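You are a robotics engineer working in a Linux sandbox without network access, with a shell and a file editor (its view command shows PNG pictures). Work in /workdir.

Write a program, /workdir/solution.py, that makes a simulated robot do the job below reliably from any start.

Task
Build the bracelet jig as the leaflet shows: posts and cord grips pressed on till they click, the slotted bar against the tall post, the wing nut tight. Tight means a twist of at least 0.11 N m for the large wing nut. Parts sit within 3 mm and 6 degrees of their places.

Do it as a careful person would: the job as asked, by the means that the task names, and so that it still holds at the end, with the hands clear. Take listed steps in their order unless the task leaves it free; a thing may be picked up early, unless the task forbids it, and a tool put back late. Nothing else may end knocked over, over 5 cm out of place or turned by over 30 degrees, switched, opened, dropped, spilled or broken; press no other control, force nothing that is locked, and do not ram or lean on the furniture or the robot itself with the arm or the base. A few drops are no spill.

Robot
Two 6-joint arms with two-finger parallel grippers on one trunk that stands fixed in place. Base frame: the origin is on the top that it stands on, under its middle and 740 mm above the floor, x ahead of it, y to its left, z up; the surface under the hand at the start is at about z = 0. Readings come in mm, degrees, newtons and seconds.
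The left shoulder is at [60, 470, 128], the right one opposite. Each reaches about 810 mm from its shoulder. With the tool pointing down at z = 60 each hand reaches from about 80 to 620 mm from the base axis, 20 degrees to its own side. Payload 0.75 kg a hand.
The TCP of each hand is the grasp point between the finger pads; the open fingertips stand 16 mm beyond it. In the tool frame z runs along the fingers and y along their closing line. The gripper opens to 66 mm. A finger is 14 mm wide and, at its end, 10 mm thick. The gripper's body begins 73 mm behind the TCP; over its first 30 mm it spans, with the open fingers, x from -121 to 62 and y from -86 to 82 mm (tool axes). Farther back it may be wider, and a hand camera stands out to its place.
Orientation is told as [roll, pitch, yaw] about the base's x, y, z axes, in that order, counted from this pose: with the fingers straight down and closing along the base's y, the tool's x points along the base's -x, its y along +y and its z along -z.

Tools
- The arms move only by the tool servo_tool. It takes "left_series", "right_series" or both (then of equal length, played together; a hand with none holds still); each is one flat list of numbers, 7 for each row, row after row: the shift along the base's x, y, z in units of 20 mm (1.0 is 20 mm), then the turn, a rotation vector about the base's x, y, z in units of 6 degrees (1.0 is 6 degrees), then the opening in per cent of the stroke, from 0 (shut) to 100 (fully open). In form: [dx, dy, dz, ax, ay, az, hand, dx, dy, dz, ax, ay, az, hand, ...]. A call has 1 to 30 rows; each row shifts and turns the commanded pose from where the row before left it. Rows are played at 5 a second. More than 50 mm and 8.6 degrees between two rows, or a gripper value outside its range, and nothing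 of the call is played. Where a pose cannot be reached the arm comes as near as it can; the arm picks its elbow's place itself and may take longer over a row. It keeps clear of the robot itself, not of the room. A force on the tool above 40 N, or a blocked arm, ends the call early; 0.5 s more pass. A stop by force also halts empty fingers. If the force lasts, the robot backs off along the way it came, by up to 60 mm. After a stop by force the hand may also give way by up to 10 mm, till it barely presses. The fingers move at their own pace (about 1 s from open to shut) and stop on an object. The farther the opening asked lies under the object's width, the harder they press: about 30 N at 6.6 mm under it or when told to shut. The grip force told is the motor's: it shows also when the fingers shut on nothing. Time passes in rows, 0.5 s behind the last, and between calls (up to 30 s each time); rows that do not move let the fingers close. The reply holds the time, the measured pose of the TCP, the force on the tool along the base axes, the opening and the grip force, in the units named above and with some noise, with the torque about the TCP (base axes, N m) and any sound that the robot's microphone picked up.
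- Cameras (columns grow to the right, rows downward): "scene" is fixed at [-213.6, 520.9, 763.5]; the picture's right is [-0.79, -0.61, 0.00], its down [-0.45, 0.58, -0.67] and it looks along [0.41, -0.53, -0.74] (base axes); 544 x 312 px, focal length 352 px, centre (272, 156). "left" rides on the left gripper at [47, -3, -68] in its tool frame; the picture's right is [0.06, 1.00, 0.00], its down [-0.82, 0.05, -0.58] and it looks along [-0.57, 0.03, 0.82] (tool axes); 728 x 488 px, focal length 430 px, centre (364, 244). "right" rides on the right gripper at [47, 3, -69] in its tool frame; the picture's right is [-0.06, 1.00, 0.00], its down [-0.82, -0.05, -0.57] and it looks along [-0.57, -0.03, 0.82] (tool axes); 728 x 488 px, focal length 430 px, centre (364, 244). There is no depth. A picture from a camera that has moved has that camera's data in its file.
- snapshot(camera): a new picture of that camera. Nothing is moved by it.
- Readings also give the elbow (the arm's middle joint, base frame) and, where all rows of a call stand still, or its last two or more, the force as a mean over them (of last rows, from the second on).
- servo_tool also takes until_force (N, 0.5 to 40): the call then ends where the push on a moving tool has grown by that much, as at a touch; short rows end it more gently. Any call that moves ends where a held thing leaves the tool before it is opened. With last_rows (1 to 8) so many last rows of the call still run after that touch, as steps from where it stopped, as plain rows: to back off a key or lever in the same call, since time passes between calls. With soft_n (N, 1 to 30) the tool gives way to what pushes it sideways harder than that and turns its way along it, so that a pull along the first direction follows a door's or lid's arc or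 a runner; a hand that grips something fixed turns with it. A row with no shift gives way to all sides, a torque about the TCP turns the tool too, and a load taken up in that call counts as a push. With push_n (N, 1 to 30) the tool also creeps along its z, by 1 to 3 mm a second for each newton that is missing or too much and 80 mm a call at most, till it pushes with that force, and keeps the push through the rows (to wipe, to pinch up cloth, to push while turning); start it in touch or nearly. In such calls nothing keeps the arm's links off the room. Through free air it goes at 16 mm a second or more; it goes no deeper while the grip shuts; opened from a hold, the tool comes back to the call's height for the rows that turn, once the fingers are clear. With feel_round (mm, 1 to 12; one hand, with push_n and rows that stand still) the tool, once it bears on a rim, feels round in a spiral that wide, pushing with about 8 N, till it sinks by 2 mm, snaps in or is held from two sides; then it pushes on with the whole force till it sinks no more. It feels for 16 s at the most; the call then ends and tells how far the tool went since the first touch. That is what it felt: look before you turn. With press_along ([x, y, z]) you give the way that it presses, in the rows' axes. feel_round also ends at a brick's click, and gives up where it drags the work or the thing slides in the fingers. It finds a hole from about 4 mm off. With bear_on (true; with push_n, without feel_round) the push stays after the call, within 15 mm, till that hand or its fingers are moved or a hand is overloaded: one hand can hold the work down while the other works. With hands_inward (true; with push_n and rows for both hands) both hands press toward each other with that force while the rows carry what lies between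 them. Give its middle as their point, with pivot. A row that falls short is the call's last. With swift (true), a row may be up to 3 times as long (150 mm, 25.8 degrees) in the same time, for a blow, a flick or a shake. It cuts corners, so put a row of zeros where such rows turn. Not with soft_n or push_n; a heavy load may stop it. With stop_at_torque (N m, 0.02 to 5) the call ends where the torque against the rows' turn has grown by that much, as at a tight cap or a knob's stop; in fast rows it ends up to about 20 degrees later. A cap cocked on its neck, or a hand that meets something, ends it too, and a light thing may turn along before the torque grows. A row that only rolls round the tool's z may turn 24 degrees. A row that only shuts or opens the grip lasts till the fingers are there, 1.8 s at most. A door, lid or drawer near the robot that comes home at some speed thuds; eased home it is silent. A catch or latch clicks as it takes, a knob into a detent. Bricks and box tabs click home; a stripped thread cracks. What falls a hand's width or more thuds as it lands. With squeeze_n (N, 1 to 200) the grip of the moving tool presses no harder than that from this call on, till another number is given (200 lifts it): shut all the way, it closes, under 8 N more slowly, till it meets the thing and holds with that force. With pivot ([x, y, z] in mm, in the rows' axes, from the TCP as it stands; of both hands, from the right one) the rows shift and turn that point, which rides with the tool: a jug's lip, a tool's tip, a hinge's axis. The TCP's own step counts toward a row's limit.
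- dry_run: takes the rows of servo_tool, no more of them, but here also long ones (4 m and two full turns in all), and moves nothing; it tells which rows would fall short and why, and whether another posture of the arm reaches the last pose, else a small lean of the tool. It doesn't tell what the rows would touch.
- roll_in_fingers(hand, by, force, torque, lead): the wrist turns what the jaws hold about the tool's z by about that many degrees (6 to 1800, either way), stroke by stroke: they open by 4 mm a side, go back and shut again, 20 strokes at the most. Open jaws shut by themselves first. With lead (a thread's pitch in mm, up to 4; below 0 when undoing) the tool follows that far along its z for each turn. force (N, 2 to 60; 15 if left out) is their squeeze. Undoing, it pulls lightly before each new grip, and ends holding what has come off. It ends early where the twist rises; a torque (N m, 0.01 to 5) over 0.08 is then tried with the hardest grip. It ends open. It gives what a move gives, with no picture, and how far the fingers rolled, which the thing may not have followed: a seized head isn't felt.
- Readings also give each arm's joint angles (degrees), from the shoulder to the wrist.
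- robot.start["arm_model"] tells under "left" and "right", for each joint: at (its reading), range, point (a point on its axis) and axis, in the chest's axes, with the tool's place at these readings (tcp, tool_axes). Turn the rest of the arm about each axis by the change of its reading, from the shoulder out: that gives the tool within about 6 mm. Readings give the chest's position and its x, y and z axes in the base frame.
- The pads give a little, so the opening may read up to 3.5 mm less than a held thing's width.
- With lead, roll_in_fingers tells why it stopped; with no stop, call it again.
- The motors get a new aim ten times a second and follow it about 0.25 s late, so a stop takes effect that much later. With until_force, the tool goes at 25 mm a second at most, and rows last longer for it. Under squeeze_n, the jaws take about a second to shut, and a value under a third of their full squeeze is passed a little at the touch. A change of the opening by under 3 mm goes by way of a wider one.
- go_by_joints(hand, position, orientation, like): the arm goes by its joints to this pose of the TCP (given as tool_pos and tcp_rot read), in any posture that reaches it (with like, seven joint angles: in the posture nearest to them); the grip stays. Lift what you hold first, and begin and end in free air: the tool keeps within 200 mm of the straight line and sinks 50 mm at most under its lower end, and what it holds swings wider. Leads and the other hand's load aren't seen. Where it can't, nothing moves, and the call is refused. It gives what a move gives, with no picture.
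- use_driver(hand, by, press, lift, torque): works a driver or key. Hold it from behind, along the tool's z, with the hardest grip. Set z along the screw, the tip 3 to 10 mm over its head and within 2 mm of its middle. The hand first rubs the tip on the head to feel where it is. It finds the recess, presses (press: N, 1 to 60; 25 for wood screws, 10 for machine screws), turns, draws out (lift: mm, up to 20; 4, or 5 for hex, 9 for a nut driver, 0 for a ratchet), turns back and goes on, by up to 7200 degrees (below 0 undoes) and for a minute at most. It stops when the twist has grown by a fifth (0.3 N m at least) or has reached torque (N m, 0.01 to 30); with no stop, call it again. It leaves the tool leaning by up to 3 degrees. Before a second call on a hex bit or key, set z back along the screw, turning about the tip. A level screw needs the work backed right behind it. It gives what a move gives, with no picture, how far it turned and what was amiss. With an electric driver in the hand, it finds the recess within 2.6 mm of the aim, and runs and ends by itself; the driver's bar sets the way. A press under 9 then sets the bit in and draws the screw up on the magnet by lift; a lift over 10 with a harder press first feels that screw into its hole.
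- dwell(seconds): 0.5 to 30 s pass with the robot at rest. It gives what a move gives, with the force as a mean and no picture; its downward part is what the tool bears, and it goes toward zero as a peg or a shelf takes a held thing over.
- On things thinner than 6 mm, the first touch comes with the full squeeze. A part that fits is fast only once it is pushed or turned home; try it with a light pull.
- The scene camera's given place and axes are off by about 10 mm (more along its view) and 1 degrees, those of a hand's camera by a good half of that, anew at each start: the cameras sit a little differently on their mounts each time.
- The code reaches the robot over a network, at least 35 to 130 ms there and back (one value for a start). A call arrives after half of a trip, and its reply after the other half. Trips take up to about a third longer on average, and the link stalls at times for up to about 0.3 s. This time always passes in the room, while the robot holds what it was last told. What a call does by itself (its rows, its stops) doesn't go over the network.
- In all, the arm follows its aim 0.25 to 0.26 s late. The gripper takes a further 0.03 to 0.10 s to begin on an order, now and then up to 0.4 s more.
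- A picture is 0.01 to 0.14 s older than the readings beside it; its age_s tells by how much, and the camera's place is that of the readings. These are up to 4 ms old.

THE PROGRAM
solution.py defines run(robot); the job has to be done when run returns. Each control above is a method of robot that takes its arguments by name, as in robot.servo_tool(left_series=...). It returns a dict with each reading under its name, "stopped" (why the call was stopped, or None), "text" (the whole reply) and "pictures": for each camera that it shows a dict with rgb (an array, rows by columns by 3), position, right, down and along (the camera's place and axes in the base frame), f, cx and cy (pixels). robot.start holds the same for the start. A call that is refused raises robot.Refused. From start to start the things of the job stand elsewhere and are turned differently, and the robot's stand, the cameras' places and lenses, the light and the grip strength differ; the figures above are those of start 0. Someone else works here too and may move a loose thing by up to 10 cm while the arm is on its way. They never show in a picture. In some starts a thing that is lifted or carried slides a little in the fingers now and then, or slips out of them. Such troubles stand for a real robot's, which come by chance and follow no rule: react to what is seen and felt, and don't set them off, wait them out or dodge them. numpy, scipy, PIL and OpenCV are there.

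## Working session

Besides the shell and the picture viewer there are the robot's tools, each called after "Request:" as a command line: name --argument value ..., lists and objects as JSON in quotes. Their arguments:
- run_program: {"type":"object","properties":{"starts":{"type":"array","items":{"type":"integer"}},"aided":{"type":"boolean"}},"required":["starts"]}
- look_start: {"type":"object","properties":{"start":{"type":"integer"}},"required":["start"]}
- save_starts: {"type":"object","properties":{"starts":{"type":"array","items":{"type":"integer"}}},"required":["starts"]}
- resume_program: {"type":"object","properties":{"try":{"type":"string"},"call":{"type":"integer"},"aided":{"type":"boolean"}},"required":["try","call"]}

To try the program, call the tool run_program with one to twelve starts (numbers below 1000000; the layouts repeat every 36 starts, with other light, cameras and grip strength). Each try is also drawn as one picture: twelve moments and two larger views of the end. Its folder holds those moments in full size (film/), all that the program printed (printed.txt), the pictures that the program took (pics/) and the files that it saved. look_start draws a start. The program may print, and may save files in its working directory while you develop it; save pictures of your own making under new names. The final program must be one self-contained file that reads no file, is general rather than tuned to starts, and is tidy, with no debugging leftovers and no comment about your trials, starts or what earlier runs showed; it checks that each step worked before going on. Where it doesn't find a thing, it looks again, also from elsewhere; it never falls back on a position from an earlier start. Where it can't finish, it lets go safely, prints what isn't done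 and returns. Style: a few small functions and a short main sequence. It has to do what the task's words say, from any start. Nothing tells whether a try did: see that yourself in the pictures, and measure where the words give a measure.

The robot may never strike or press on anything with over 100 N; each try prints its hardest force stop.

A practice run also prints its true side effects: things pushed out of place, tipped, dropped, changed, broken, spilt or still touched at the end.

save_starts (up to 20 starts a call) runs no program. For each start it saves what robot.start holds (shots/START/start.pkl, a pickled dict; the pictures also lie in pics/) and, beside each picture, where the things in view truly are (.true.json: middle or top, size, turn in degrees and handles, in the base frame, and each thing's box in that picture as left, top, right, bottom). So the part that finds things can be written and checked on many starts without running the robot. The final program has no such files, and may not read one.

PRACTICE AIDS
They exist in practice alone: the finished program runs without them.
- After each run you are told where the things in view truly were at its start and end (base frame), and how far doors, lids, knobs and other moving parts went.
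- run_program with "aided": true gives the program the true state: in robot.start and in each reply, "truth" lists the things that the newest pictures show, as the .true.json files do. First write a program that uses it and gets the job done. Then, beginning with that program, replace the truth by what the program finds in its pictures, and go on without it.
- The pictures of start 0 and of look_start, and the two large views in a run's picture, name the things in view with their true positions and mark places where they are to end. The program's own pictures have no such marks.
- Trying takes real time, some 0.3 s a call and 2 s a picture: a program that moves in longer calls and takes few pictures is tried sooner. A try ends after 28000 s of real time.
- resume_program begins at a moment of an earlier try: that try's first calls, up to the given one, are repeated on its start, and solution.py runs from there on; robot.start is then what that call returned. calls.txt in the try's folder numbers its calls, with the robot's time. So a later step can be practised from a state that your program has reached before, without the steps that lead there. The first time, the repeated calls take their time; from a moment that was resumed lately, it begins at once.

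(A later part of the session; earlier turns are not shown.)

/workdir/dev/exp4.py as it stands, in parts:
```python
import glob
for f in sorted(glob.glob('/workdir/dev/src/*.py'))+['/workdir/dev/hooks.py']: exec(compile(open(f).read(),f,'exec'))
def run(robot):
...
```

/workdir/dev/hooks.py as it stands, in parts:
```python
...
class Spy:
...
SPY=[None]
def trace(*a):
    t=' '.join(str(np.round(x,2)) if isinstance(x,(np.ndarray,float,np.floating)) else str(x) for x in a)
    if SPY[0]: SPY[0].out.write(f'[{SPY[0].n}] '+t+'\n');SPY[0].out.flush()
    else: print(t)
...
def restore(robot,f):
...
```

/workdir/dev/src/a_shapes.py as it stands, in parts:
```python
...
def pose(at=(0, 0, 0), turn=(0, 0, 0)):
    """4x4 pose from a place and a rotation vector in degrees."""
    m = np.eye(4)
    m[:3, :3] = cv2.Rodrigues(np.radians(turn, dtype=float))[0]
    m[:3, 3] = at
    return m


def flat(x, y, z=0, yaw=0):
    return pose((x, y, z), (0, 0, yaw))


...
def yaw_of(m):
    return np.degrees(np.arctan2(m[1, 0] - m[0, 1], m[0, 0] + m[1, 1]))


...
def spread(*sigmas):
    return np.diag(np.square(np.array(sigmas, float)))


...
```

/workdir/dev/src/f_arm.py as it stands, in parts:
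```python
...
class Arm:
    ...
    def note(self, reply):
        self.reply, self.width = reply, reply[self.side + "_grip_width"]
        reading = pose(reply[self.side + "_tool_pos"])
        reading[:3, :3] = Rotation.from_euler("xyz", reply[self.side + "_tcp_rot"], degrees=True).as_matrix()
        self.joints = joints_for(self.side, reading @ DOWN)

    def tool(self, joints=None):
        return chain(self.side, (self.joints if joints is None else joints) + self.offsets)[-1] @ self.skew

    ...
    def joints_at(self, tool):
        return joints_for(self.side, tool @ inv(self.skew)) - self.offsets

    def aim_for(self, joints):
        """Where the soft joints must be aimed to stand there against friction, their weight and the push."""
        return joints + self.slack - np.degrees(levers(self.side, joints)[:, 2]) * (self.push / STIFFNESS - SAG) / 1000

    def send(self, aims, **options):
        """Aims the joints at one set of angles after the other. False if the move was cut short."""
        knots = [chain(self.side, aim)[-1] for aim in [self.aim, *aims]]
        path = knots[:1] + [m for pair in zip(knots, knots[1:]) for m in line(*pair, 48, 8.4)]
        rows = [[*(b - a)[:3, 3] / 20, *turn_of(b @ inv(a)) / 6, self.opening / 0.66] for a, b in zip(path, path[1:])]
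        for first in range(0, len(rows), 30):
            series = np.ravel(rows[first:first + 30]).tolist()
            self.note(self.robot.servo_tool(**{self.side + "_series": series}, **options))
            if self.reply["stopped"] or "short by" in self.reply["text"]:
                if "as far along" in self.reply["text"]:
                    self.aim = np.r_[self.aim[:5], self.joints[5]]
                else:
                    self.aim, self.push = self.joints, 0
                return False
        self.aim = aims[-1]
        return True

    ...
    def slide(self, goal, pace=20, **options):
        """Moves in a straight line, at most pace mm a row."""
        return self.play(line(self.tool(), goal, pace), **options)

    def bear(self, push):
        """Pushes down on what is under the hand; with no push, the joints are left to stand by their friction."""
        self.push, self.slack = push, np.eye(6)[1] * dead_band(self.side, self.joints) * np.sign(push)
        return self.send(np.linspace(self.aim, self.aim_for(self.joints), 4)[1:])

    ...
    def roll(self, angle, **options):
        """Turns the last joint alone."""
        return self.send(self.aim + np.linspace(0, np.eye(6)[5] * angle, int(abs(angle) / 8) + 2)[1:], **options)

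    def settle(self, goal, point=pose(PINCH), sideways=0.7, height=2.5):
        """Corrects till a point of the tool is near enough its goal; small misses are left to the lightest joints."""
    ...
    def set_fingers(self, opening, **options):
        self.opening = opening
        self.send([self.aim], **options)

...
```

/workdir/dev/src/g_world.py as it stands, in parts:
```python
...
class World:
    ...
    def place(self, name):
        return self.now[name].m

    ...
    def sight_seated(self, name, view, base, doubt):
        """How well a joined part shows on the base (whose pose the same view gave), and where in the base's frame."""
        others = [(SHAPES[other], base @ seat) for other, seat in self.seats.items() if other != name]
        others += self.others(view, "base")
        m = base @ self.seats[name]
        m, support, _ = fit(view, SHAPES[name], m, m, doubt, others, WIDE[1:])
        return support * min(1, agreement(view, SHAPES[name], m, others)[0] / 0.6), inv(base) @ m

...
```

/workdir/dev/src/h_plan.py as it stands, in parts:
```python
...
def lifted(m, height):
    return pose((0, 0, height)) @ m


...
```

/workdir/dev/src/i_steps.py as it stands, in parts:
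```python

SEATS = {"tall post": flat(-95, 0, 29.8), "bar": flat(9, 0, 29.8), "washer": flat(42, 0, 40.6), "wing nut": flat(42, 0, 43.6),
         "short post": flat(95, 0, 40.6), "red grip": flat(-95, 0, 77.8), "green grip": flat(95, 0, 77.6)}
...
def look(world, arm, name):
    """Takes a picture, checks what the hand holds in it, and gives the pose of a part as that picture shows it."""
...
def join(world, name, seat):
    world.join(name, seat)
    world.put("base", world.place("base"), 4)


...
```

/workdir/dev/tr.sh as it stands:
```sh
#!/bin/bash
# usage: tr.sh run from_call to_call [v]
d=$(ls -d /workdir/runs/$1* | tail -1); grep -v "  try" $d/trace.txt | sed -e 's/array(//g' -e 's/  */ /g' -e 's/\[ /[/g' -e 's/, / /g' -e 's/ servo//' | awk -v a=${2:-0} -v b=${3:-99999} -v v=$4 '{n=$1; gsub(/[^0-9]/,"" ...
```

```bash
cd /workdir/dev; ./tr.sh 038 | cut -c1-330
```

```text
[4] S eased [281. -101.2 147.4] [-0.03 -0.03 -0.03 0.09 0.12 -0.44]
[6] S again [281.1 -101.2 147.4] [-0.02 -0.04 -0.02 0.09 0.11 -0.43]
 #7 r n8 d[0. -0. 0.] {'stop_at_torque': 0.02} -> [281.1 -101.2 147.2] [-0.1 0.3 30.1] F[1.3 2.2 1.8] Tz0.01 w65.9 
[7] S stop True [281.1 -101.2 147.2]
[9] S after stop [281.1 -101.2 147.3] [-0.02 -0.07 0.01 0.08 0.08 -0.24]
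[11] S again [281. -101. 147.4] [-0.05 -0.09 0.05 0.08 0.05 -0.17]
[15] S eased [280.5 -100.7 149.4] [-0.02 -0.03 0.01 0.09 0.08 -0.53]
 #16 r n8 d[0. -0. 0.] {'stop_at_torque': 0.02} -> [280.2 -100.6 149.3] [0.0 0.2 30.0] F[-0.2 1.7 -0.1] Tz0.02 w65.9 
[16] S stop True [280.2 -100.6 149.3]
[18] S after stop [280.1 -100.7 149.1] [-0.12 -0.03 -0.05 0.19 0.1 -0.55]
[20] S again [280. -100.7 148.9] [-0.13 -0.03 -0.1 0.19 0.14 -0.36]
[24] S eased [281.2 -99.8 148.8] [-0.04 -0.03 -0.07 0.18 0.21 -0.47]
 #25 r n1 d[-1.7 -1.6 -36.2] {'until_force': 0.5} -> [281.1 -99.9 147.7] [-0.2 -0.2 89.9] F[-0.8 -1.9 -1.7] Tz-0.03 w65.9 stopped in row 1 (right hand): the force on the tool changed by as much as was asked; the commanded pose now lies on the row's line as far
[25] S force False [281.1 -99.9 147.7]
[27] S after force [280.5 -100.3 148.5] [0.01 -0.05 -0.1 -0.04 0.01 0.09]
[29] S again [280.8 -100.3 148.5] [-0.02 -0.11 -0.02 0.11 -0.05 0.04]
[33] S eased [280.6 -99.8 148. ] [-0.03 -0.03 -0.08 -0.05 0.19 0.08]
 #34 r n28 d[0. 0. 0.] -> [280.2 -100.0 147.7] [-0.3 0.1 -111.6] F[2.8 3.8 1.1] Tz0.45 w65.9 right hand out of reach approached as far as the arm can: row 27 (row 27: joint 6 at its end (1 is at the shoulder); short by 1.0 mm and 5.0 degrees)
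[34] S limit False [280.2 -100. 147.7]
[37] S after limit [280.6 -101.9 148.6] [0.61 0.06 1.38 -0.99 -1.62 -4.62]
[39] S again [280.9 -101.6 149. ] [0.68 0.04 1.49 -1.1 -1.64 -4.14]
[43] S eased [283.8 -99.5 163.1] [0.32 -0.92 3.17 0.14 -3.24 -4.94]
```

```bash
cd /workdir; grep -ah "stopped in\|short by" runs/03[0-8]*/trace.txt runs/02[0-7]*/trace.txt| sed -e 's/.*w[0-9.]* //' -e 's/[0-9][0-9.]*/N/g' | sort | uniq -c | cut -c1-400; ./dev/tr.sh 038 34 43 v | cut -c1-150
```

```text
      3 N: joint N at its end (N is at the shoulder); short by N mm and N degrees)
      1 lies on the row's line, as far along as the tool got
      2 the measured one
 #34 r n28 d[0. 0. 0.] -> [280.2 -100.0 147.7] [-0.3 0.1 -111.6] F[2.8 3.8 1.1] Tz0.45 w65.9 right hand out of reach approached as far as the arm can:
[34] S limit False [280.2 -100. 147.7]
 #35 r n13 d[0. 0. 0.] -> [280.4 -101.6 149.3] [-0.8 1.5 -16.7] F[-3.8 -5.4 -1.3] Tz-0.03 w65.9 
 #36 r n8 d[0. -0. 0.] -> [282.3 -100.7 145.0] [-1.1 0.4 -76.3] F[5.3 7.7 2.5] Tz0.03 w65.9 
 #37 r n8 d[0. -0. 0.] -> [280.6 -101.9 148.6] [-0.8 1.5 -17.0] F[-3.8 -6.8 -1.7] Tz-0.06 w65.9 
[37] S after limit [280.6 -101.9 148.6] [0.61 0.06 1.38 -0.99 -1.62 -4.62]
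 #38 r n8 d[0. -0. 0.] -> [282.4 -100.4 145.9] [-1.1 0.4 -76.4] F[5.0 7.5 2.1] Tz0.02 w65.9 
 #39 r n8 d[0. -0. 0.] -> [280.9 -101.6 149.0] [-0.7 1.6 -16.6] F[-5.3 -7.8 -2.3] Tz-0.01 w65.9 
[39] S again [280.9 -101.6 149. ] [0.68 0.04 1.49 -1.1 -1.64 -4.14]
 #40 r n22 d[-2.3 1.6 8.1] -> [280.0 -100.3 153.6] [-0.6 1.5 86.5] F[-0.1 0.0 -1.8] Tz-0.04 w65.9 
 #41 r n3 d[3. -0.5 4.5] -> [280.9 -100.2 161.5] [-0.6 2.4 81.8] F[-6.2 -8.5 -4.2] Tz0.03 w65.9 
 #42 r n8 d[0. -0. 0.] -> [281.4 -99.5 163.0] [-1.8 1.1 21.9] F[-3.1 -4.4 -1.4] Tz0.0 w65.9 
 #43 r n8 d[0. -0. 0.] -> [283.8 -99.5 163.1] [-0.5 2.4 81.2] F[-0.5 -1.6 0.7] Tz-0.03 w65.9 
[43] S eased [283.8 -99.5 163.1] [0.32 -0.92 3.17 0.14 -3.24 -4.94]
```

```bash
cd /workdir; python3 - <<'E'
s=open('dev/src/f_arm.py').read()
a=s.index('                if "as far along"'); b=s.index('                return False')
s=s[:a]+'''                self.push, self.slack = 0, np.zeros(6)
                self.aim = self.aim_for(self.joints)
'''+s[b:]
open('dev/src/f_arm.py','w').write(s)
E
cat > solution.py <<'E'
import glob
for f in sorted(glob.glob('/workdir/dev/src/*.py'))+['/workdir/dev/hooks.py']: exec(compile(open(f).read(),f,'exec'))
def run(robot):
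    robot=SPY[0]=Spy(robot);world=restore(robot,'/workdir/runs/037_start10/ck249.pkl');n='wing nut';arm=world.arms[1];arm.note(robot.start)
    H=pose((0,0,9))@DOWN@inv(pose((0.5,0,10)))
    arm.set_fingers(48);arm.slide(lifted(arm.tool(),30));arm.aim=arm.aim_for(arm.joints);arm.slide(lifted(arm.tool(),-20))
    for rnd in range(3):
        world.put('base',world.place('base'),5);m=look(world,arm,'base');R=[];s0=world.seats[n]
        for y in range(0,180,20):
            world.seats[n]=SEATS[n]@flat(0,0,0,y);R.append(world.sight_seated(n,world.last.view,world.last.m,spread(.3,.3,2,.5,.5,12)))
        sc,st=max(R,key=lambda r:r[0]);trace('nut',sc,st[2,3]-43.6,yaw_of(st),yaw_of(m),np.array([r[0] for r in R]));world.join(n,st)
        if sc<.6 or rnd==2: return
        goal=min([m@SEATS[n]@flat(0,0,max(st[2,3]-43.1,.5),yaw_of(st)+f)@H for f in (0,180)],key=lambda g:abs(arm.joints_at(g)[5]+50))
        arm.settle(goal,pose((0,0,10)),sideways=1,height=1.6);trace('m',gap(goal,arm.tool()))
        arm.set_fingers(0);trace('m w',arm.width);arm.bear(16);j=arm.joints[5];T=[]
        for k in range(16): arm.roll(3);T.append((arm.joints[5]-j,arm.reply['right_torque'][2]*100,arm.width,arm.reply['right_contact_force'][2]))
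        trace('T',' '.join('%.0f:%.0f/%.1f/%.0f'%t for t in T))
        arm.bear(0);arm.set_fingers(48)
E
```

```text
(no output)
```

Request:
resume_program --try "037_start10" --call 249 --aided true

```text
start 10: the program crashed; ended at 531 s after 28 calls; force stops 0; side effects: none; picture: runs/039_start10/film.png
truly, at the start (base frame, mm): ruled jig base middle [243.0, -13.0, 27.0], turned -1.0 degrees; slotted jig bar middle [204.0, 145.0, 12.0], turned -88.0 degrees; nylon washer middle [225.0, -134.0, 18.0], turned -68.0 degrees; tall jig post middle [117.0, -225.0, 29.0], turned 122.0 degrees; large wing nut middle [308.0, -196.0, 8.0], turned 71.0 degrees; short jig post middle [40.0, 188.0, 23.0], turned 82.0 degrees; cord grip middle [103.0, 266.0, 12.0], turned -48.0 degrees; cord grip middle [207.0, -305.0, 12.0], turned 116.0 degrees; jig leaflet middle [502.0, 138.0, 133.0], turned -96.0 degrees; hardware rest middle [235.0, -159.0, 8.0], turned -68.0 degrees; masking tape roll middle [570.0, 450.0, 12.0], turned -90.0 degrees
truly, at the end (base frame, mm): ruled jig base middle [245.0, -5.0, 27.0], turned -14.0 degrees; slotted jig bar middle [256.0, -8.0, 41.0], turned -14.0 degrees; nylon washer middle [286.0, -15.0, 42.0], turned -136.0 degrees; tall jig post middle [153.0, 19.0, 59.0], turned -15.0 degrees; large wing nut middle [286.0, -15.0, 52.0], turned 2.0 degrees; short jig post middle [40.0, 188.0, 23.0], turned 82.0 degrees; cord grip middle [103.0, 266.0, 12.0], turned -48.0 degrees; cord grip middle [207.0, -305.0, 12.0], turned 116.0 degrees; hardware rest middle [232.0, -161.0, 8.0], turned -72.0 degrees; jig leaflet middle [502.0, 138.0, 133.0], turned -96.0 degrees; sealed paste pot middle [550.0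, 550.0, 42.0], turned -90.0 degrees; masking tape roll middle [570.0, 450.0, 12.0], turned -90.0 degrees
Traceback (most recent call last):
  File "solution.py", line 14, in run
    arm.settle(goal,pose((0,0,10)),sideways=1,height=1.6);trace('m',gap(goal,arm.tool()))
    ~~~~~~~~~~^^^^^^^^^^^^^^^^^^^^^^^^^^^^^^^^^^^^^^^^^^^
  File "/workdir/dev/src/f_arm.py", line 96, in settle
    raise Trouble(f"the {self.side} arm was stopped")
<run_path>.Trouble: the right arm was stopped
```

```bash
cd /workdir/dev; grep -aE "\] nut|\] T|\] m |stopped|heard|truth" ../runs/039*/trace.txt | cut -c1-330
```

```text
   #250 servo r n1 d[ 0. -0.  0.]  -> [280.8, -8.3, 76.2] [-1.1, 0.8, -160.6] F[-0.9, -1.1, -3.7] Tz-0.01 w48.4 
   #251 servo r n2 d[ 0.3  0.8 42.1]  -> [281.7, -7.0, 113.9] [-0.5, 0.2, -160.6] F[0.5, 1.6, -5.0] Tz-0.01 w48.4 
   #252 servo r n2 d[ -0.3  -0.9 -36.7]  -> [281.4, -7.7, 94.8] [-0.5, 0.2, -160.6] F[0.6, 1.1, 3.7] Tz0.02 w48.4 
[253]    truth ruledjigba:[246,-3,27]y-15t0z[0,54]
[253] nut 0.85 -0.28 41.15 -13.79 [0.61 0.58 0.84 0.85 0.52 0.47 0.47 0.57 0.56]
   #254 servo r n28 d[  0.9  -1.6 -28.2]  -> [280.7, -8.3, 66.3] [0.7, 0.7, 34.1] F[-1.2, -1.8, 2.9] Tz0.03 w48.4 
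   #255 servo r n1 d[ 1.1 -1.9  1.6]  -> [283.0, -9.5, 65.7] [0.7, 0.7, 33.7] F[0.8, 1.0, 1.9] Tz0.01 w48.4 
[255] m [-0.44 -0.6   0.93  0.66  0.81  0.16]
   #256 servo r n1 d[ 0. -0. -0.]  -> [282.8, -9.6, 65.5] [0.7, 0.8, 33.5] F[1.4, 3.5, 2.9] Tz0.0 w11.8 
[256] m w 11.8
   #257 servo r n3 d[ -4.   -4.7 -24.7]  -> [282.2, -9.4, 65.4] [0.4, 1.4, 33.5] F[-2.7, -6.3, 20.7] Tz0.03 w11.8 
   #258 servo r n1 d[0. 0. 0.]  -> [282.3, -9.3, 65.2] [0.1, 1.7, 31.1] F[-5.3, -11.3, 20.7] Tz0.08 w11.8 
   #259 servo r n1 d[0. 0. 0.]  -> [282.5, -9.3, 64.6] [-0.1, 1.6, 27.6] F[-0.6, -1.9, 22.4] Tz0.06 w11.8 
   #260 servo r n1 d[0. 0. 0.]  -> [282.6, -9.3, 64.1] [-0.1, 1.6, 24.8] F[1.5, 2.7, 24.1] Tz0.04 w11.8 
   #261 servo r n1 d[0. 0. 0.]  -> [282.7, -9.2, 63.7] [-0.1, 1.7, 21.3] F[2.2, 3.1, 23.2] Tz-0.03 w11.7 
   #262 servo r n1 d[-0. -0.  0.]  -> [282.7, -9.2, 63.3] [-0.3, 1.6, 18.5] F[-3.0, -6.5, 18.4] Tz-0.03 w11.3 
   #263 servo r n1 d[0. 0. 0.]  -> [282.6, -9.4, 62.9] [-0.4, 1.6, 15.5] F[-0.9, -3.7, 19.2] Tz0.04 w11.3 
   #264 servo r n1 d[ 0. -0.  0.]  -> [282.6, -9.4, 62.8] [-0.5, 1.6, 13.4] F[-1.6, -3.7, 19.8] Tz0.11 w11.3 
   #265 servo r n1 d[0. 0. 0.]  -> [282.5, -9.4, 62.7] [-0.6, 1.6, 10.5] F[-1.2, -3.1, 21.1] Tz0.15 w11.2 
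   #266 servo r n1 d[0. 0. 0.]  -> [282.5, -9.4, 62.7] [-0.6, 1.6, 7.6] F[-1.5, -3.3, 18.3] Tz0.17 w11.2 
   #267 servo r n1 d[0. 0. 0.]  -> [282.5, -9.3, 62.7] [-0.7, 1.5, 4.6] F[-1.3, -3.5, 20.5] Tz0.19 w11.2 
   #268 servo r n1 d[0. 0. 0.]  -> [282.5, -9.3, 62.7] [-0.8, 1.5, 1.3] F[-1.5, -3.6, 18.9] Tz0.13 w11.2 
   #269 servo r n1 d[-0.  0.  0.]  -> [282.5, -9.3, 62.7] [-0.9, 1.5, -1.3] F[2.0, 2.4, 23.0] Tz0.21 w11.2 
   #270 servo r n1 d[-0.  0.  0.]  -> [282.5, -9.3, 62.7] [-0.9, 1.4, -4.6] F[3.5, 6.8, 21.3] Tz0.19 w11.2 
   #271 servo r n1 d[ 0. -0.  0.]  -> [282.5, -9.3, 62.7] [-0.9, 1.3, -7.5] F[4.5, 6.7, 20.7] Tz0.15 w11.2 
   #272 servo r n1 d[ 0. -0.  0.]  -> [282.5, -9.3, 62.7] [-1.1, 1.5, -10.3] F[-3.7, -6.0, 18.5] Tz0.23 w11.2 
   #273 servo r n1 d[ 0. -0.  0.]  -> [282.5, -9.3, 62.7] [-1.2, 1.5, -13.2] F[-1.5, -4.1, 19.2] Tz0.22 w11.2 
[273] T 2:8/11.8/21 6:6/11.8/22 9:4/11.8/24 12:-3/11.7/23 15:-3/11.3/18 18:4/11.3/19 20:11/11.3/20 23:15/11.2/21 26:17/11.2/18 29:19/11.2/20 32:13/11.2/19 35:21/11.2/23 38:19/11.2/21 41:15/11.2/21 44:23/11.2/18 47:22/11.2/19
   #274 servo r n3 d[ 2.8  7.1 28.2]  -> [282.1, -10.1, 64.7] [-1.8, 1.7, -13.5] F[-5.8, -9.9, -2.8] Tz0.04 w11.2 
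   #275 servo r n1 d[ 0. -0.  0.]  -> [282.0, -9.1, 66.5] [-1.6, 1.8, -13.5] F[-2.5, -5.9, -1.2] Tz-0.01 w48.3 
[276]    truth ruledjigba:[245,-5,27]y-14t0z[0,54]
[276] nut 0.8 0.09 16.65 -13.82 [0.76 0.8  0.54 0.41 0.39 0.38 0.39 0.41 0.49]
   #277 servo r n27 d[-1.1 -2.4  6.8]  -> [281.2, -9.6, 64.8] [-2.3, 1.7, -108.2] F[6.5, 10.6, -3.1] Tz0.46 w48.3 right hand out of reach, approached as far as the arm can: row 18 (row 18: joint 6 at its end (1 is at the shoulder); short by 1.0 mm and 5.0 degrees)
```

```bash
cd /workdir; python3 - <<'E'
s=open('solution.py').read()
s=s.replace("        arm.settle(goal","        arm.roll(arm.joints_at(goal)[5]-arm.joints[5]);arm.settle(goal").replace("arm.bear(16)","arm.bear(9)").replace("range(16)","range(20)").replace("max(st[2,3]-43.1,.5)","max(st[2,3]-42.6,1)")
s=s.replace("arm.reply['right_contact_force'][2]))","arm.tool()[2,3]-goal[2,3]))").replace("%.0f:%.0f/%.1f/%.0f","%.0f:%.0f/%.1f/%.1f").replace("rnd==2","rnd==3").replace("range(3)","range(4)")
open('solution.py','w').write(s)
E
```

```text
(no output)
```

Request:
resume_program --try "037_start10" --call 249 --aided true

```text
start 10: the program crashed; ended at 560 s after 58 calls; force stops 0; side effects: none; picture: runs/040_start10/film.png
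truly, at the start (base frame, mm): ruled jig base middle [243.0, -13.0, 27.0], turned -1.0 degrees; slotted jig bar middle [204.0, 145.0, 12.0], turned -88.0 degrees; nylon washer middle [225.0, -134.0, 18.0], turned -68.0 degrees; tall jig post middle [117.0, -225.0, 29.0], turned 122.0 degrees; large wing nut middle [308.0, -196.0, 8.0], turned 71.0 degrees; short jig post middle [40.0, 188.0, 23.0], turned 82.0 degrees; cord grip middle [103.0, 266.0, 12.0], turned -48.0 degrees; cord grip middle [207.0, -305.0, 12.0], turned 116.0 degrees; jig leaflet middle [502.0, 138.0, 133.0], turned -96.0 degrees; hardware rest middle [235.0, -159.0, 8.0], turned -68.0 degrees; masking tape roll middle [570.0, 450.0, 12.0], turned -90.0 degrees
truly, at the end (base frame, mm): ruled jig base middle [257.0, 20.0, 27.0], turned -49.0 degrees; slotted jig bar middle [264.0, 12.0, 41.0], turned -48.0 degrees; nylon washer middle [284.0, -11.0, 42.0], turned -170.0 degrees; tall jig post middle [194.0, 92.0, 59.0], turned -49.0 degrees; large wing nut middle [284.0, -11.0, 52.0], turned -30.0 degrees; short jig post middle [40.0, 188.0, 23.0], turned 82.0 degrees; cord grip middle [103.0, 266.0, 12.0], turned -48.0 degrees; cord grip middle [207.0, -305.0, 12.0], turned 116.0 degrees; hardware rest middle [232.0, -161.0, 8.0], turned -72.0 degrees; jig leaflet middle [502.0, 138.0, 133.0], turned -96.0 degrees; sealed paste pot middle [550.0, 550.0, 42.0], turned -90.0 degrees; masking tape roll middle [570.0, 450.0, 12.0], turned -90.0 degrees
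Traceback (most recent call last):
  File "solution.py", line 8, in run
    world.put('base',world.place('base'),5);m=look(world,arm,'base');R=[];s0=world.seats[n]
                                              ~~~~^^^^^^^^^^^^^^^^^^
  File "/workdir/dev/src/i_steps.py", line 42, in look
    raise Trouble(f"the {name} is not where it was")
<run_path>.Trouble: the base is not where it was
```

```bash
cd /workdir/dev; grep -aE "\] nut|\] T|\] m |stopped|heard|truth" ../runs/040*/trace.txt | grep -av "servo.* $" | cut -c1-400
```

```text
[253]    truth ruledjigba:[246,-3,27]y-15t0z[0,54]
[253] nut 0.83 -0.4 40.92 -13.8 [0.62 0.57 0.81 0.83 0.53 0.47 0.47 0.6  0.56]
[255] m [0.66 0.05 0.27 0.41 0.34 0.01]
[256] m w 11.9
[277] T 2:11/11.9/-1.7 5:11/11.8/-1.7 9:6/11.8/-1.8 12:2/11.8/-1.8 15:-2/11.4/-1.8 18:0/11.4/-2.0 21:2/11.3/-2.2 24:14/11.3/-2.3 26:19/11.4/-2.3 29:22/11.4/-2.3 32:26/11.5/-2.3 34:33/11.4/-2.4 37:30/11.5/-2.4 40:32/11.7/-2.4 43:32/11.7/-2.4 46:38/11.8/-2.5 49:38/11.7/-2.5 52:39/11.7/-2.8 55:36/11.7/-2.8 58:39/11.7/-2.8
[280]    truth ruledjigba:[246,6,27]y-24t0z[0,54]
[280] nut 0.79 -0.31 23.53 -23.24 [0.62 0.79 0.79 0.42 0.38 0.37 0.38 0.39 0.42]
[282] m [-0.29 -0.2   0.15 -0.13  0.2  -0.1 ]
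[283] m w 11.1
[304] T 2:9/11.1/0.3 6:8/11.1/0.3 9:8/11.0/0.3 12:3/10.9/0.3 15:1/10.4/0.3 18:4/10.3/0.2 21:6/10.3/0.2 24:14/10.2/0.2 26:20/10.3/0.1 29:29/10.5/-0.0 31:33/10.6/-0.0 34:45/10.9/0.1 37:38/11.0/0.1 40:43/11.0/0.1 43:33/10.9/0.1 46:38/10.9/0.1 49:42/10.9/0.1 52:42/10.9/0.1 55:34/10.9/0.1 58:37/10.9/0.1
[307]    truth ruledjigba:[257,20,27]y-49t0z[0,54]
```

```bash
cd /workdir; ls; ls dev dev/src; wc -l dev/src/*.py
```

```text
dev
pics
runs
shots
solution.py
start0
dev:
an1.py
an10.py
an11.py
an12.py
an13.py
an2.py
an3.py
an4.py
an5.py
an6.py
an7.py
an8.py
an9.py
cal_finger.py
cal_parts.py
cov.py
crop.py
dv.py
exp1.py
exp2.py
exp3.py
exp4.py
hooks.py
kin.py
lay.py
lib0.py
m.png
m2.png
m3.png
mont.py
o1.txt
obs0.pkl
obs14.pkl
obs4.pkl
old
om.py
ov.py
ov0.png
ov1.png
ov2.png
src
sv.py
t_008_right.png
t_022_right.png
t_027_right.png
t_find.py
t_show.py
t_v.py
tr.sh

dev/src:
a_shapes.py
b_parts.py
c_view.py
d_search.py
e_reach.py
f_arm.py
g_world.py
h_plan.py
i_steps.py
  132 dev/src/a_shapes.py
   54 dev/src/b_parts.py
  154 dev/src/c_view.py
   66 dev/src/d_search.py
   65 dev/src/e_reach.py
  112 dev/src/f_arm.py
  170 dev/src/g_world.py
   86 dev/src/h_plan.py
  164 dev/src/i_steps.py
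 1003 total
```

```bash
cd /workdir/dev/src; cat a_shapes.py b_parts.py c_view.py
```

```text
import collections
import functools
import itertools

import cv2
import numpy as np
from scipy.linalg import block_diag
from scipy.spatial import ConvexHull
from scipy.spatial.transform import Rotation

TABLE, WOOD, BEECH, RED, GREEN, DARK, STEEL, FINGER = range(8)


def pose(at=(0, 0, 0), turn=(0, 0, 0)):
    """4x4 pose from a place and a rotation vector in degrees."""
    m = np.eye(4)
    m[:3, :3] = cv2.Rodrigues(np.radians(turn, dtype=float))[0]
    m[:3, 3] = at
    return m


def flat(x, y, z=0, yaw=0):
    return pose((x, y, z), (0, 0, yaw))


def inv(m):
    return np.linalg.inv(m)


def apply(m, points):
    return np.asarray(points, float) @ m[:3, :3].T + m[:3, 3]


def turn_of(m):
    return Rotation.from_matrix(m[:3, :3]).as_rotvec(degrees=True)


def yaw_of(m):
    return np.degrees(np.arctan2(m[1, 0] - m[0, 1], m[0, 0] + m[1, 1]))


def tilt_of(m):
    return np.degrees(np.arccos(np.clip(m[..., 2, 2], -1, 1)))


def nudge(m, x):
    return m @ pose(x[:3], x[3:])


def gap(a, b):
    """Shift (mm) and turn (degrees) from pose a to pose b, in a's axes."""
    d = inv(a) @ b
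    return np.r_[d[:3, 3], turn_of(d)]


def line(start, goal, pace=25, turn=6):
    step = gap(start, goal)
    count = int(max(np.linalg.norm(step[:3]) / pace, np.linalg.norm(step[3:]) / turn)) + 1
    return [nudge(start, step * (k + 1) / count) for k in range(count)]


def carried(m):
    """Maps a small nudge in the frame m to the same motion told in m's parent frame."""
    r = m[:3, :3]
    return np.block([[r, np.radians(np.cross(m[:3, 3], r.T).T)], [0 * r, r]])


def spread(*sigmas):
    return np.diag(np.square(np.array(sigmas, float)))


def unit(v):
    return v / (np.linalg.norm(v, axis=-1, keepdims=True) + 1e-12)


def box(xs, ys, zs):
    return np.array(list(itertools.product(xs, ys, zs)), float)


def rod(x, y, *rings):
    """A round solid about an upright axis, from (radius, height) rings."""
    a = np.radians(np.arange(0, 360, 18))
    return np.vstack([np.c_[x + r * np.cos(a), y + r * np.sin(a), z + 0 * a] for r, z in rings])


def planes_of(points):
    return np.unique(ConvexHull(points).equations.round(5), axis=0)


class Shape:
    """A union of convex solids, each (material, corner points), with points sampled along its edges."""

    def __init__(self, *solids, step=2.0, hulls=None):
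        self.solids = solids
        corners = np.vstack([points for _, points in solids])
        self.hulls = hulls or [planes_of(box(*np.c_[corners.min(0), corners.max(0)]))]
        self.planes, rows = [], []
        for material, points in solids:
            hull = ConvexHull(points)
            self.planes.append(planes_of(points))
            for i, k in np.argwhere(hull.neighbors > np.arange(len(hull.neighbors))[:, None]):
                n1, n2 = hull.equations[[i, hull.neighbors[i, k]], :3]
                a, b = points[np.delete(hull.simplices[i], k)]
                if n1 @ n2 < 0.9995:
                    count = max(1, round(np.linalg.norm(b - a) / step))
                    rows += [[*(a + (b - a) * (j + 0.5) / count), *(b - a) / count, *n1, *n2, material]
                             for j in range(count)]
        rows = np.array(rows)
        p, n1, n2 = rows[:, :3], rows[:, 6:9], rows[:, 9:12]
        side1, side2, both = (self.holds(p + 0.05 * n) for n in (n1 - n2, n2 - n1, n1 + n2))
        rows = rows[~(side1 & side2) & (both | ~(side1 | side2))]
        self.point, self.along, self.n1, self.n2 = np.split(rows[:, :12], 4, axis=1)
        self.material = rows[:, 12].astype(int)

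    def holds(self, points):
        return np.any([(points @ q[:, :3].T + q[:, 3]).max(1) < 0 for q in self.planes], axis=0)


def cast(bodies, rays):
    """Depth, material and normal of what each ray from the camera meets first; bodies are (shape, pose in camera)."""
    depth, material, normal = np.full(len(rays), np.inf), np.full(len(rays), TABLE), np.zeros((len(rays), 3))
    for shape, m in bodies:
        origin, local = inv(m)[:3, 3], rays @ m[:3, :3]
        for (kind, _), q in zip(shape.solids, shape.planes):
            slope = local @ q[:, :3].T + 1e-12
            t = -(q[:, :3] @ origin + q[:, 3]) / slope
            entry = np.where(slope < 0, t, -np.inf)
            near = entry.max(1)
            hit = (near < np.where(slope > 0, t, np.inf).min(1)) & (near > 0) & (near < depth)
            depth[hit], material[hit] = near[hit], kind
            normal[hit] = q[entry[hit].argmax(1), :3] @ m[:3, :3].T
    return depth, material, normal


def dowels(x, y, z):
    return [(BEECH, rod(x, side * y, (4.1, z - 1), (4.1, z + 10), (2.6, z + 12))) for side in (-1, 1)]


def pin(x, top):
    return STEEL, rod(x, 0, (2.85, 29), (2.85, top - 1), (2.05, top))


def post(height, band):
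    block = np.vstack([box((-9, 9), (-21, 21), (0, height - 2.1)), box((-7.7, 7.7), (-19.7, 19.7), [height])])
    return Shape((WOOD, block), (band, box((-9.15, 9.15), (-21.15, 21.15), (height - 29.1, height - 19.1))))


def cord_grip(colour):
    profile = (0.7, 14.4), (24.5, 14.4), (24.5, 17.5), (12.5, 24.3), (4, 24.3)
    hump = np.array([(x, y, z) for x in (-12.2, 12.2) for y, z in profile])
    return Shape((colour, box((-12.2, 12.2), (-24.5, 24.5), (0, 14.4))), (colour, hump), (colour, hump * [1, -1, 1]))


def wing_nut():
    profile = (4, 3), (8.9, 3), (16.4, 10.5), (16, 14), (11.6, 16.3), (4, 8.8)
    wing = np.array([(x, y, z) for y in (-1.3, 1.3) for x, z in profile])
    return Shape((STEEL, rod(0, 0, (6.8, 0), (5.3, 9.5))), (STEEL, wing), (STEEL, wing * [-1, 1, 1]),
                 (STEEL, rod(0, 0, (3.25, 9), (3.25, 9.55))), step=1.0)


@functools.cache
def fingers(opening):
    finger = np.vstack([box((-1.2, 8.8), (0, 1.4), [16]), box((-28.4, 22), (7.5, 34), [-56])]) + [0, opening / 2, 0]
    return Shape((FINGER, finger), (FINGER, finger * [1, -1, 1]), step=3.0)


SHAPES = {
    "base": Shape((WOOD, box((-104, 104), (-20.9, 20.9), (19.2, 29.8))),
                  *[(WOOD, box((end * 86, end * 104), (-20.9, 20.9), (0, 19.2))) for end in (-1, 1)],
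                  *dowels(-95, 12.45, 29.8), pin(4, 40), pin(42, 53.7)),
    "tall post": post(58, RED),
    "bar": Shape(*[(WOOD, box((-95, 95), (side * 3.45, side * 20.9), (0.5, 10.8))) for side in (-1, 1)],
                 *[(WOOD, box(end, (-3.45, 3.45), (0.5, 10.8))) for end in ((-95, -79.6), (36.7, 95))],
                 *dowels(86, 9, 10.8)),
    "washer": Shape((DARK, rod(0, 0, (11, 0), (11, 3))), (BEECH, rod(0, 0, (3.4, 2), (3.4, 3.05)))),
    "wing nut": wing_nut(),
    "short post": post(47, GREEN),
    "red grip": cord_grip(RED),
    "green grip": cord_grip(GREEN),
    "rest": Shape((BEECH, box((-50, 50), (-22, 22), (0, 7))), (BEECH, box((-33, -21), (-20, 20), (6, 15.7)))),
    "leaflet": Shape((WOOD, np.vstack([box((-210, 210), (-96, -90), [0]), box((-210, 210), (38, 44), [265])])), step=10),
    "robot": Shape((DARK, rod(0, 0, (44, 0), (44, 40))), (DARK, np.vstack([rod(0, 0, (33, 40)), rod(-76, 0, (24, 260))])),
                   *[(DARK, rod(60, y, (r, 0), (r, top))) for y in (-470, 470) for r, top in ((108, 18), (76, 150))], step=20),
}
for each in ("base", "bar", "rest", "leaflet", "robot"):
    SHAPES[each].hulls = SHAPES[each].planes


def ramp(x, lo, hi):
    return np.clip((x - lo) / (hi - lo), 0, 1)


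def bluest(picture):
    """The table's colour: it is the bluest thing in sight."""
    pixels = picture["rgb"][::4, ::4].reshape(-1, 3).astype(float)
    pixels = pixels[pixels.min(1) > 60]
    blue = pixels[:, 2] / pixels[:, 0]
    return np.median(pixels[blue >= np.quantile(blue, 0.9) * 0.96], axis=0)


def told_pose(picture):
    m = pose(picture["position"])
    m[:3, :3] = Rotation.from_matrix(np.c_[picture["right"], picture["down"], picture["along"]]).as_matrix()
    return m


class View:
    """One picture of a hand's camera, with how well each pixel's colour fits each material."""

    def __init__(self, arm, picture):
        self.arm, self.joints, self.held, self.fingers = arm, arm.joints, arm.held, fingers(round(arm.width))
        self.rgb, self.table_colour = picture["rgb"].astype(np.float32), arm.table_colour
        self.f, self.centre = picture["f"], np.array([picture["cx"], picture["cy"]]) - 0.5
        r, g, b = cv2.split(np.log((cv2.GaussianBlur(self.rgb, (0, 0), 0.6) + 6) / (self.table_colour + 6)))
        warm, pink, light = r - b, r - g, (r + g + b) / 3
        grey = ramp(light, -0.3, -0.55) * ramp(warm, 0.03, 0.12) * ramp(warm, 0.42, 0.3)
        dark = np.maximum(grey, ramp(light, -0.65, -1.0) * ramp(warm, 0.55, 0.4)) * ramp(np.abs(pink), 0.45, 0.3)
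        red, green = ramp(pink - 0.5 * (g - b), 0.4, 0.65), ramp(g - np.maximum(r, b), 0.15, 0.35)
        wood = ramp(warm, 0.18, 0.34) * (1 - dark) * (1 - red) * (1 - green)
        table = np.clip(1 - wood - dark - red - green, 0, 1)
        self.fits = np.dstack([table, wood, wood, red, green, dark, 1 - red - green, dark]).astype(np.float32)

    def camera(self):
        return self.arm.camera(self.joints)

    def project(self, p):
        return p[..., :2] / np.maximum(p[..., 2:], 1) * self.f + self.centre

    def rays(self, uv):
        return np.c_[(uv - self.centre) / self.f, np.ones(len(uv))]

    def ground(self, uv, height):
        """Where the pixels' rays meet a level plane."""
        camera = self.camera()
        rays = self.rays(uv) @ camera[:3, :3].T
        return camera[:2, 3] + rays[:, :2] * (camera[2, 3] - height) / np.maximum(-rays[:, 2:], 0.01)

    def inside(self, uv, margin=2):
        return ((uv > margin) & (uv < np.array(self.rgb.shape[1::-1]) - 1 - margin)).all(-1)

    def mask(self, bodies, margin):
        """1 where the bodies (shape, pose in the camera's frame) cover the picture."""
        image = np.zeros(self.rgb.shape[:2], np.float32)
        for shape, m in bodies:
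            for _, corners in shape.solids:
                corners = apply(m, corners)
                if corners[:, 2].min() > 1:
                    cv2.fillConvexPoly(image, cv2.convexHull(self.project(corners).round().astype(np.int32)), 1)
        return cv2.dilate(image, np.ones((2 * margin + 1, 2 * margin + 1)))

    def inland(self):
        """How many pixels away the table's colour is."""
        return cv2.distanceTransform((self.fits[..., TABLE] < 0.5).astype(np.uint8), cv2.DIST_L2, 3)

    def colour_of(self, shape):
        """How much each pixel looks like the shape; bare steel is told by its small lights and shades."""
        materials = set(shape.material)
        if materials != {STEEL}:
            return self.fits[..., list(materials - {STEEL, BEECH} or materials)].sum(2)
        grey = self.rgb.mean(2).astype(np.uint8)
        spots = cv2.GaussianBlur(np.abs(np.log((grey + 6.0) / (cv2.medianBlur(grey, 61) + 6.0))), (0, 0), 1.2)
        large = cv2.dilate((self.inland() > 22).astype(np.uint8), np.ones((57, 57)))
        return ramp(spots, 0.08, 0.3).astype(np.float32) * self.fits[..., STEEL] * (1 - large)


def sample(image, uv):
    uv = uv.astype(np.float32)
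    return cv2.remap(image, uv[..., 0], uv[..., 1], cv2.INTER_LINEAR, borderMode=cv2.BORDER_REPLICATE)


def visible_edges(view, shape, m, others):
    """The shape's edge points that the camera sees: index, pixel, pixel step along the edge, material on each side."""
    p = apply(m, shape.point)
    front1, front2 = (((n @ m[:3, :3].T) * p).sum(1) < 0 for n in (shape.n1, shape.n2))
    sharp = (shape.n1 * shape.n2).sum(1) < 0.88
    uv = view.project(p)
    i = np.flatnonzero(((front1 != front2) | (front1 & sharp)) & view.inside(uv) & (p[:, 2] > 20))
    step = view.project(p[i] + shape.along[i] @ m[:3, :3].T) - uv[i]
    across = unit(step[:, ::-1] * [1, -1])
    seen = cast([(shape, m), *others], view.rays(np.vstack([uv[i], uv[i] - 1.5 * across, uv[i] + 1.5 * across])))
    depth, material, normal = (np.split(a, 3) for a in seen)
    alike = (material[1] == material[2]) & (((normal[1] * normal[2]).sum(1) > 0.9) | (material[1] == FINGER))
    keep = (depth[0] > p[i, 2] - 0.5) & (np.minimum(depth[1], depth[2]) > p[i, 2] * 0.9) & ~alike
    return i[keep], uv[i][keep], step[keep], np.c_[material[1], material[2]][keep]


def edge_strength(view, uv, step, sides, reach):
    """For each edge point, how much the picture looks like that edge at each pixel offset across it."""
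    across = unit(step[:, ::-1] * [1, -1])
    line = uv[:, None] + np.arange(-reach - 2, reach + 3)[:, None] * across[:, None]
    colour = sum(sample(view.rgb, line + k * step[:, None]) for k in (-0.4, -0.2, 0, 0.2, 0.4)) / 5
    slope = np.linalg.norm(colour[:, 3:-1] - colour[:, 1:-3], axis=2)
    slope /= np.sqrt(colour[:, 2:-2].mean(2) + 20) * 0.12 * np.sqrt(view.table_colour.mean() / 170)
    u, v = np.clip(line.round().astype(int), 0, np.array(view.rgb.shape[1::-1]) - 1).transpose(2, 0, 1)
    near, far = (view.fits[v, u, sides[:, k, None]] for k in (0, 1))
    tinted = (sides != STEEL).all(1)[:, None]
    near, far = (np.where((sides[:, k, None] == TABLE) & tinted, 1 - other, own)
                 for k, own, other in ((0, near, far), (1, far, near)))
    return slope / (slope + 30) * (0.1 + near[:, :-4] * far[:, 4:]) * view.inside(line[:, 2:-2], 0), across


def peaks(strength):
    """Offsets (to a fraction of a pixel) and heights of the local maxima in each row."""
    a, b, c = strength[:, :-2], strength[:, 1:-1], strength[:, 2:]
    top = (b > a) & (b >= c)
    offset = np.arange(b.shape[1]) - b.shape[1] // 2 + top * 0.5 * (a - c) / np.minimum(a - 2 * b + c, -1e-9)
    return offset, b * top


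def pixel_rates(view, m, points, across):
    """How far each point moves across its edge in the picture for each of the six ways to nudge the pose."""
    p = apply(m, points)
    way = view.f / p[:, 2:] * np.c_[across, -(across * p[:, :2]).sum(1) / p[:, 2]] @ m[:3, :3]
    return np.c_[way, np.radians(np.cross(points, way))]


def fit(view, shape, m, prior, doubt, others=(), reaches=(14, 7, 4)):
    """Moves the pose m (in the camera's frame) till the shape's edges lie on the picture's.

    doubt is the covariance of the prior pose. Gives the pose, the share of edge points that found an edge,
    and the information that the picture holds about the pose.
    """
    stiff = inv(doubt)
    for reach in reaches:
        i, uv, step, sides = visible_edges(view, shape, m, others)
        if len(i) < 8:
            return m, 0.0, 0 * stiff
        strength, across = edge_strength(view, uv, step, sides, reach)
        offset, height = peaks(strength)
        length = np.minimum(np.linalg.norm(step, axis=1), 8) / 25
        for width in np.geomspace(reach / 2, max(reach / 6, 0.7), 5):
            miss = offset - ((view.project(apply(m, shape.point[i])) - uv) * across).sum(1)[:, None]
            odds = height ** 2 * np.exp(-0.5 * (miss / width) ** 2)
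            found = odds.sum(1) / (odds.sum(1) + 0.01)
            pull = (odds * miss).sum(1) / (odds.sum(1) + 1e-9)
            rates = pixel_rates(view, m, shape.point[i], across)
            weighted = rates.T * (length * found / min(width, 1.5) ** 2)
            sure = weighted @ rates
            m = nudge(m, np.linalg.solve(sure + stiff, weighted @ pull - stiff @ gap(prior, m)))
    return m, float(np.average(found, weights=length)), sure
```

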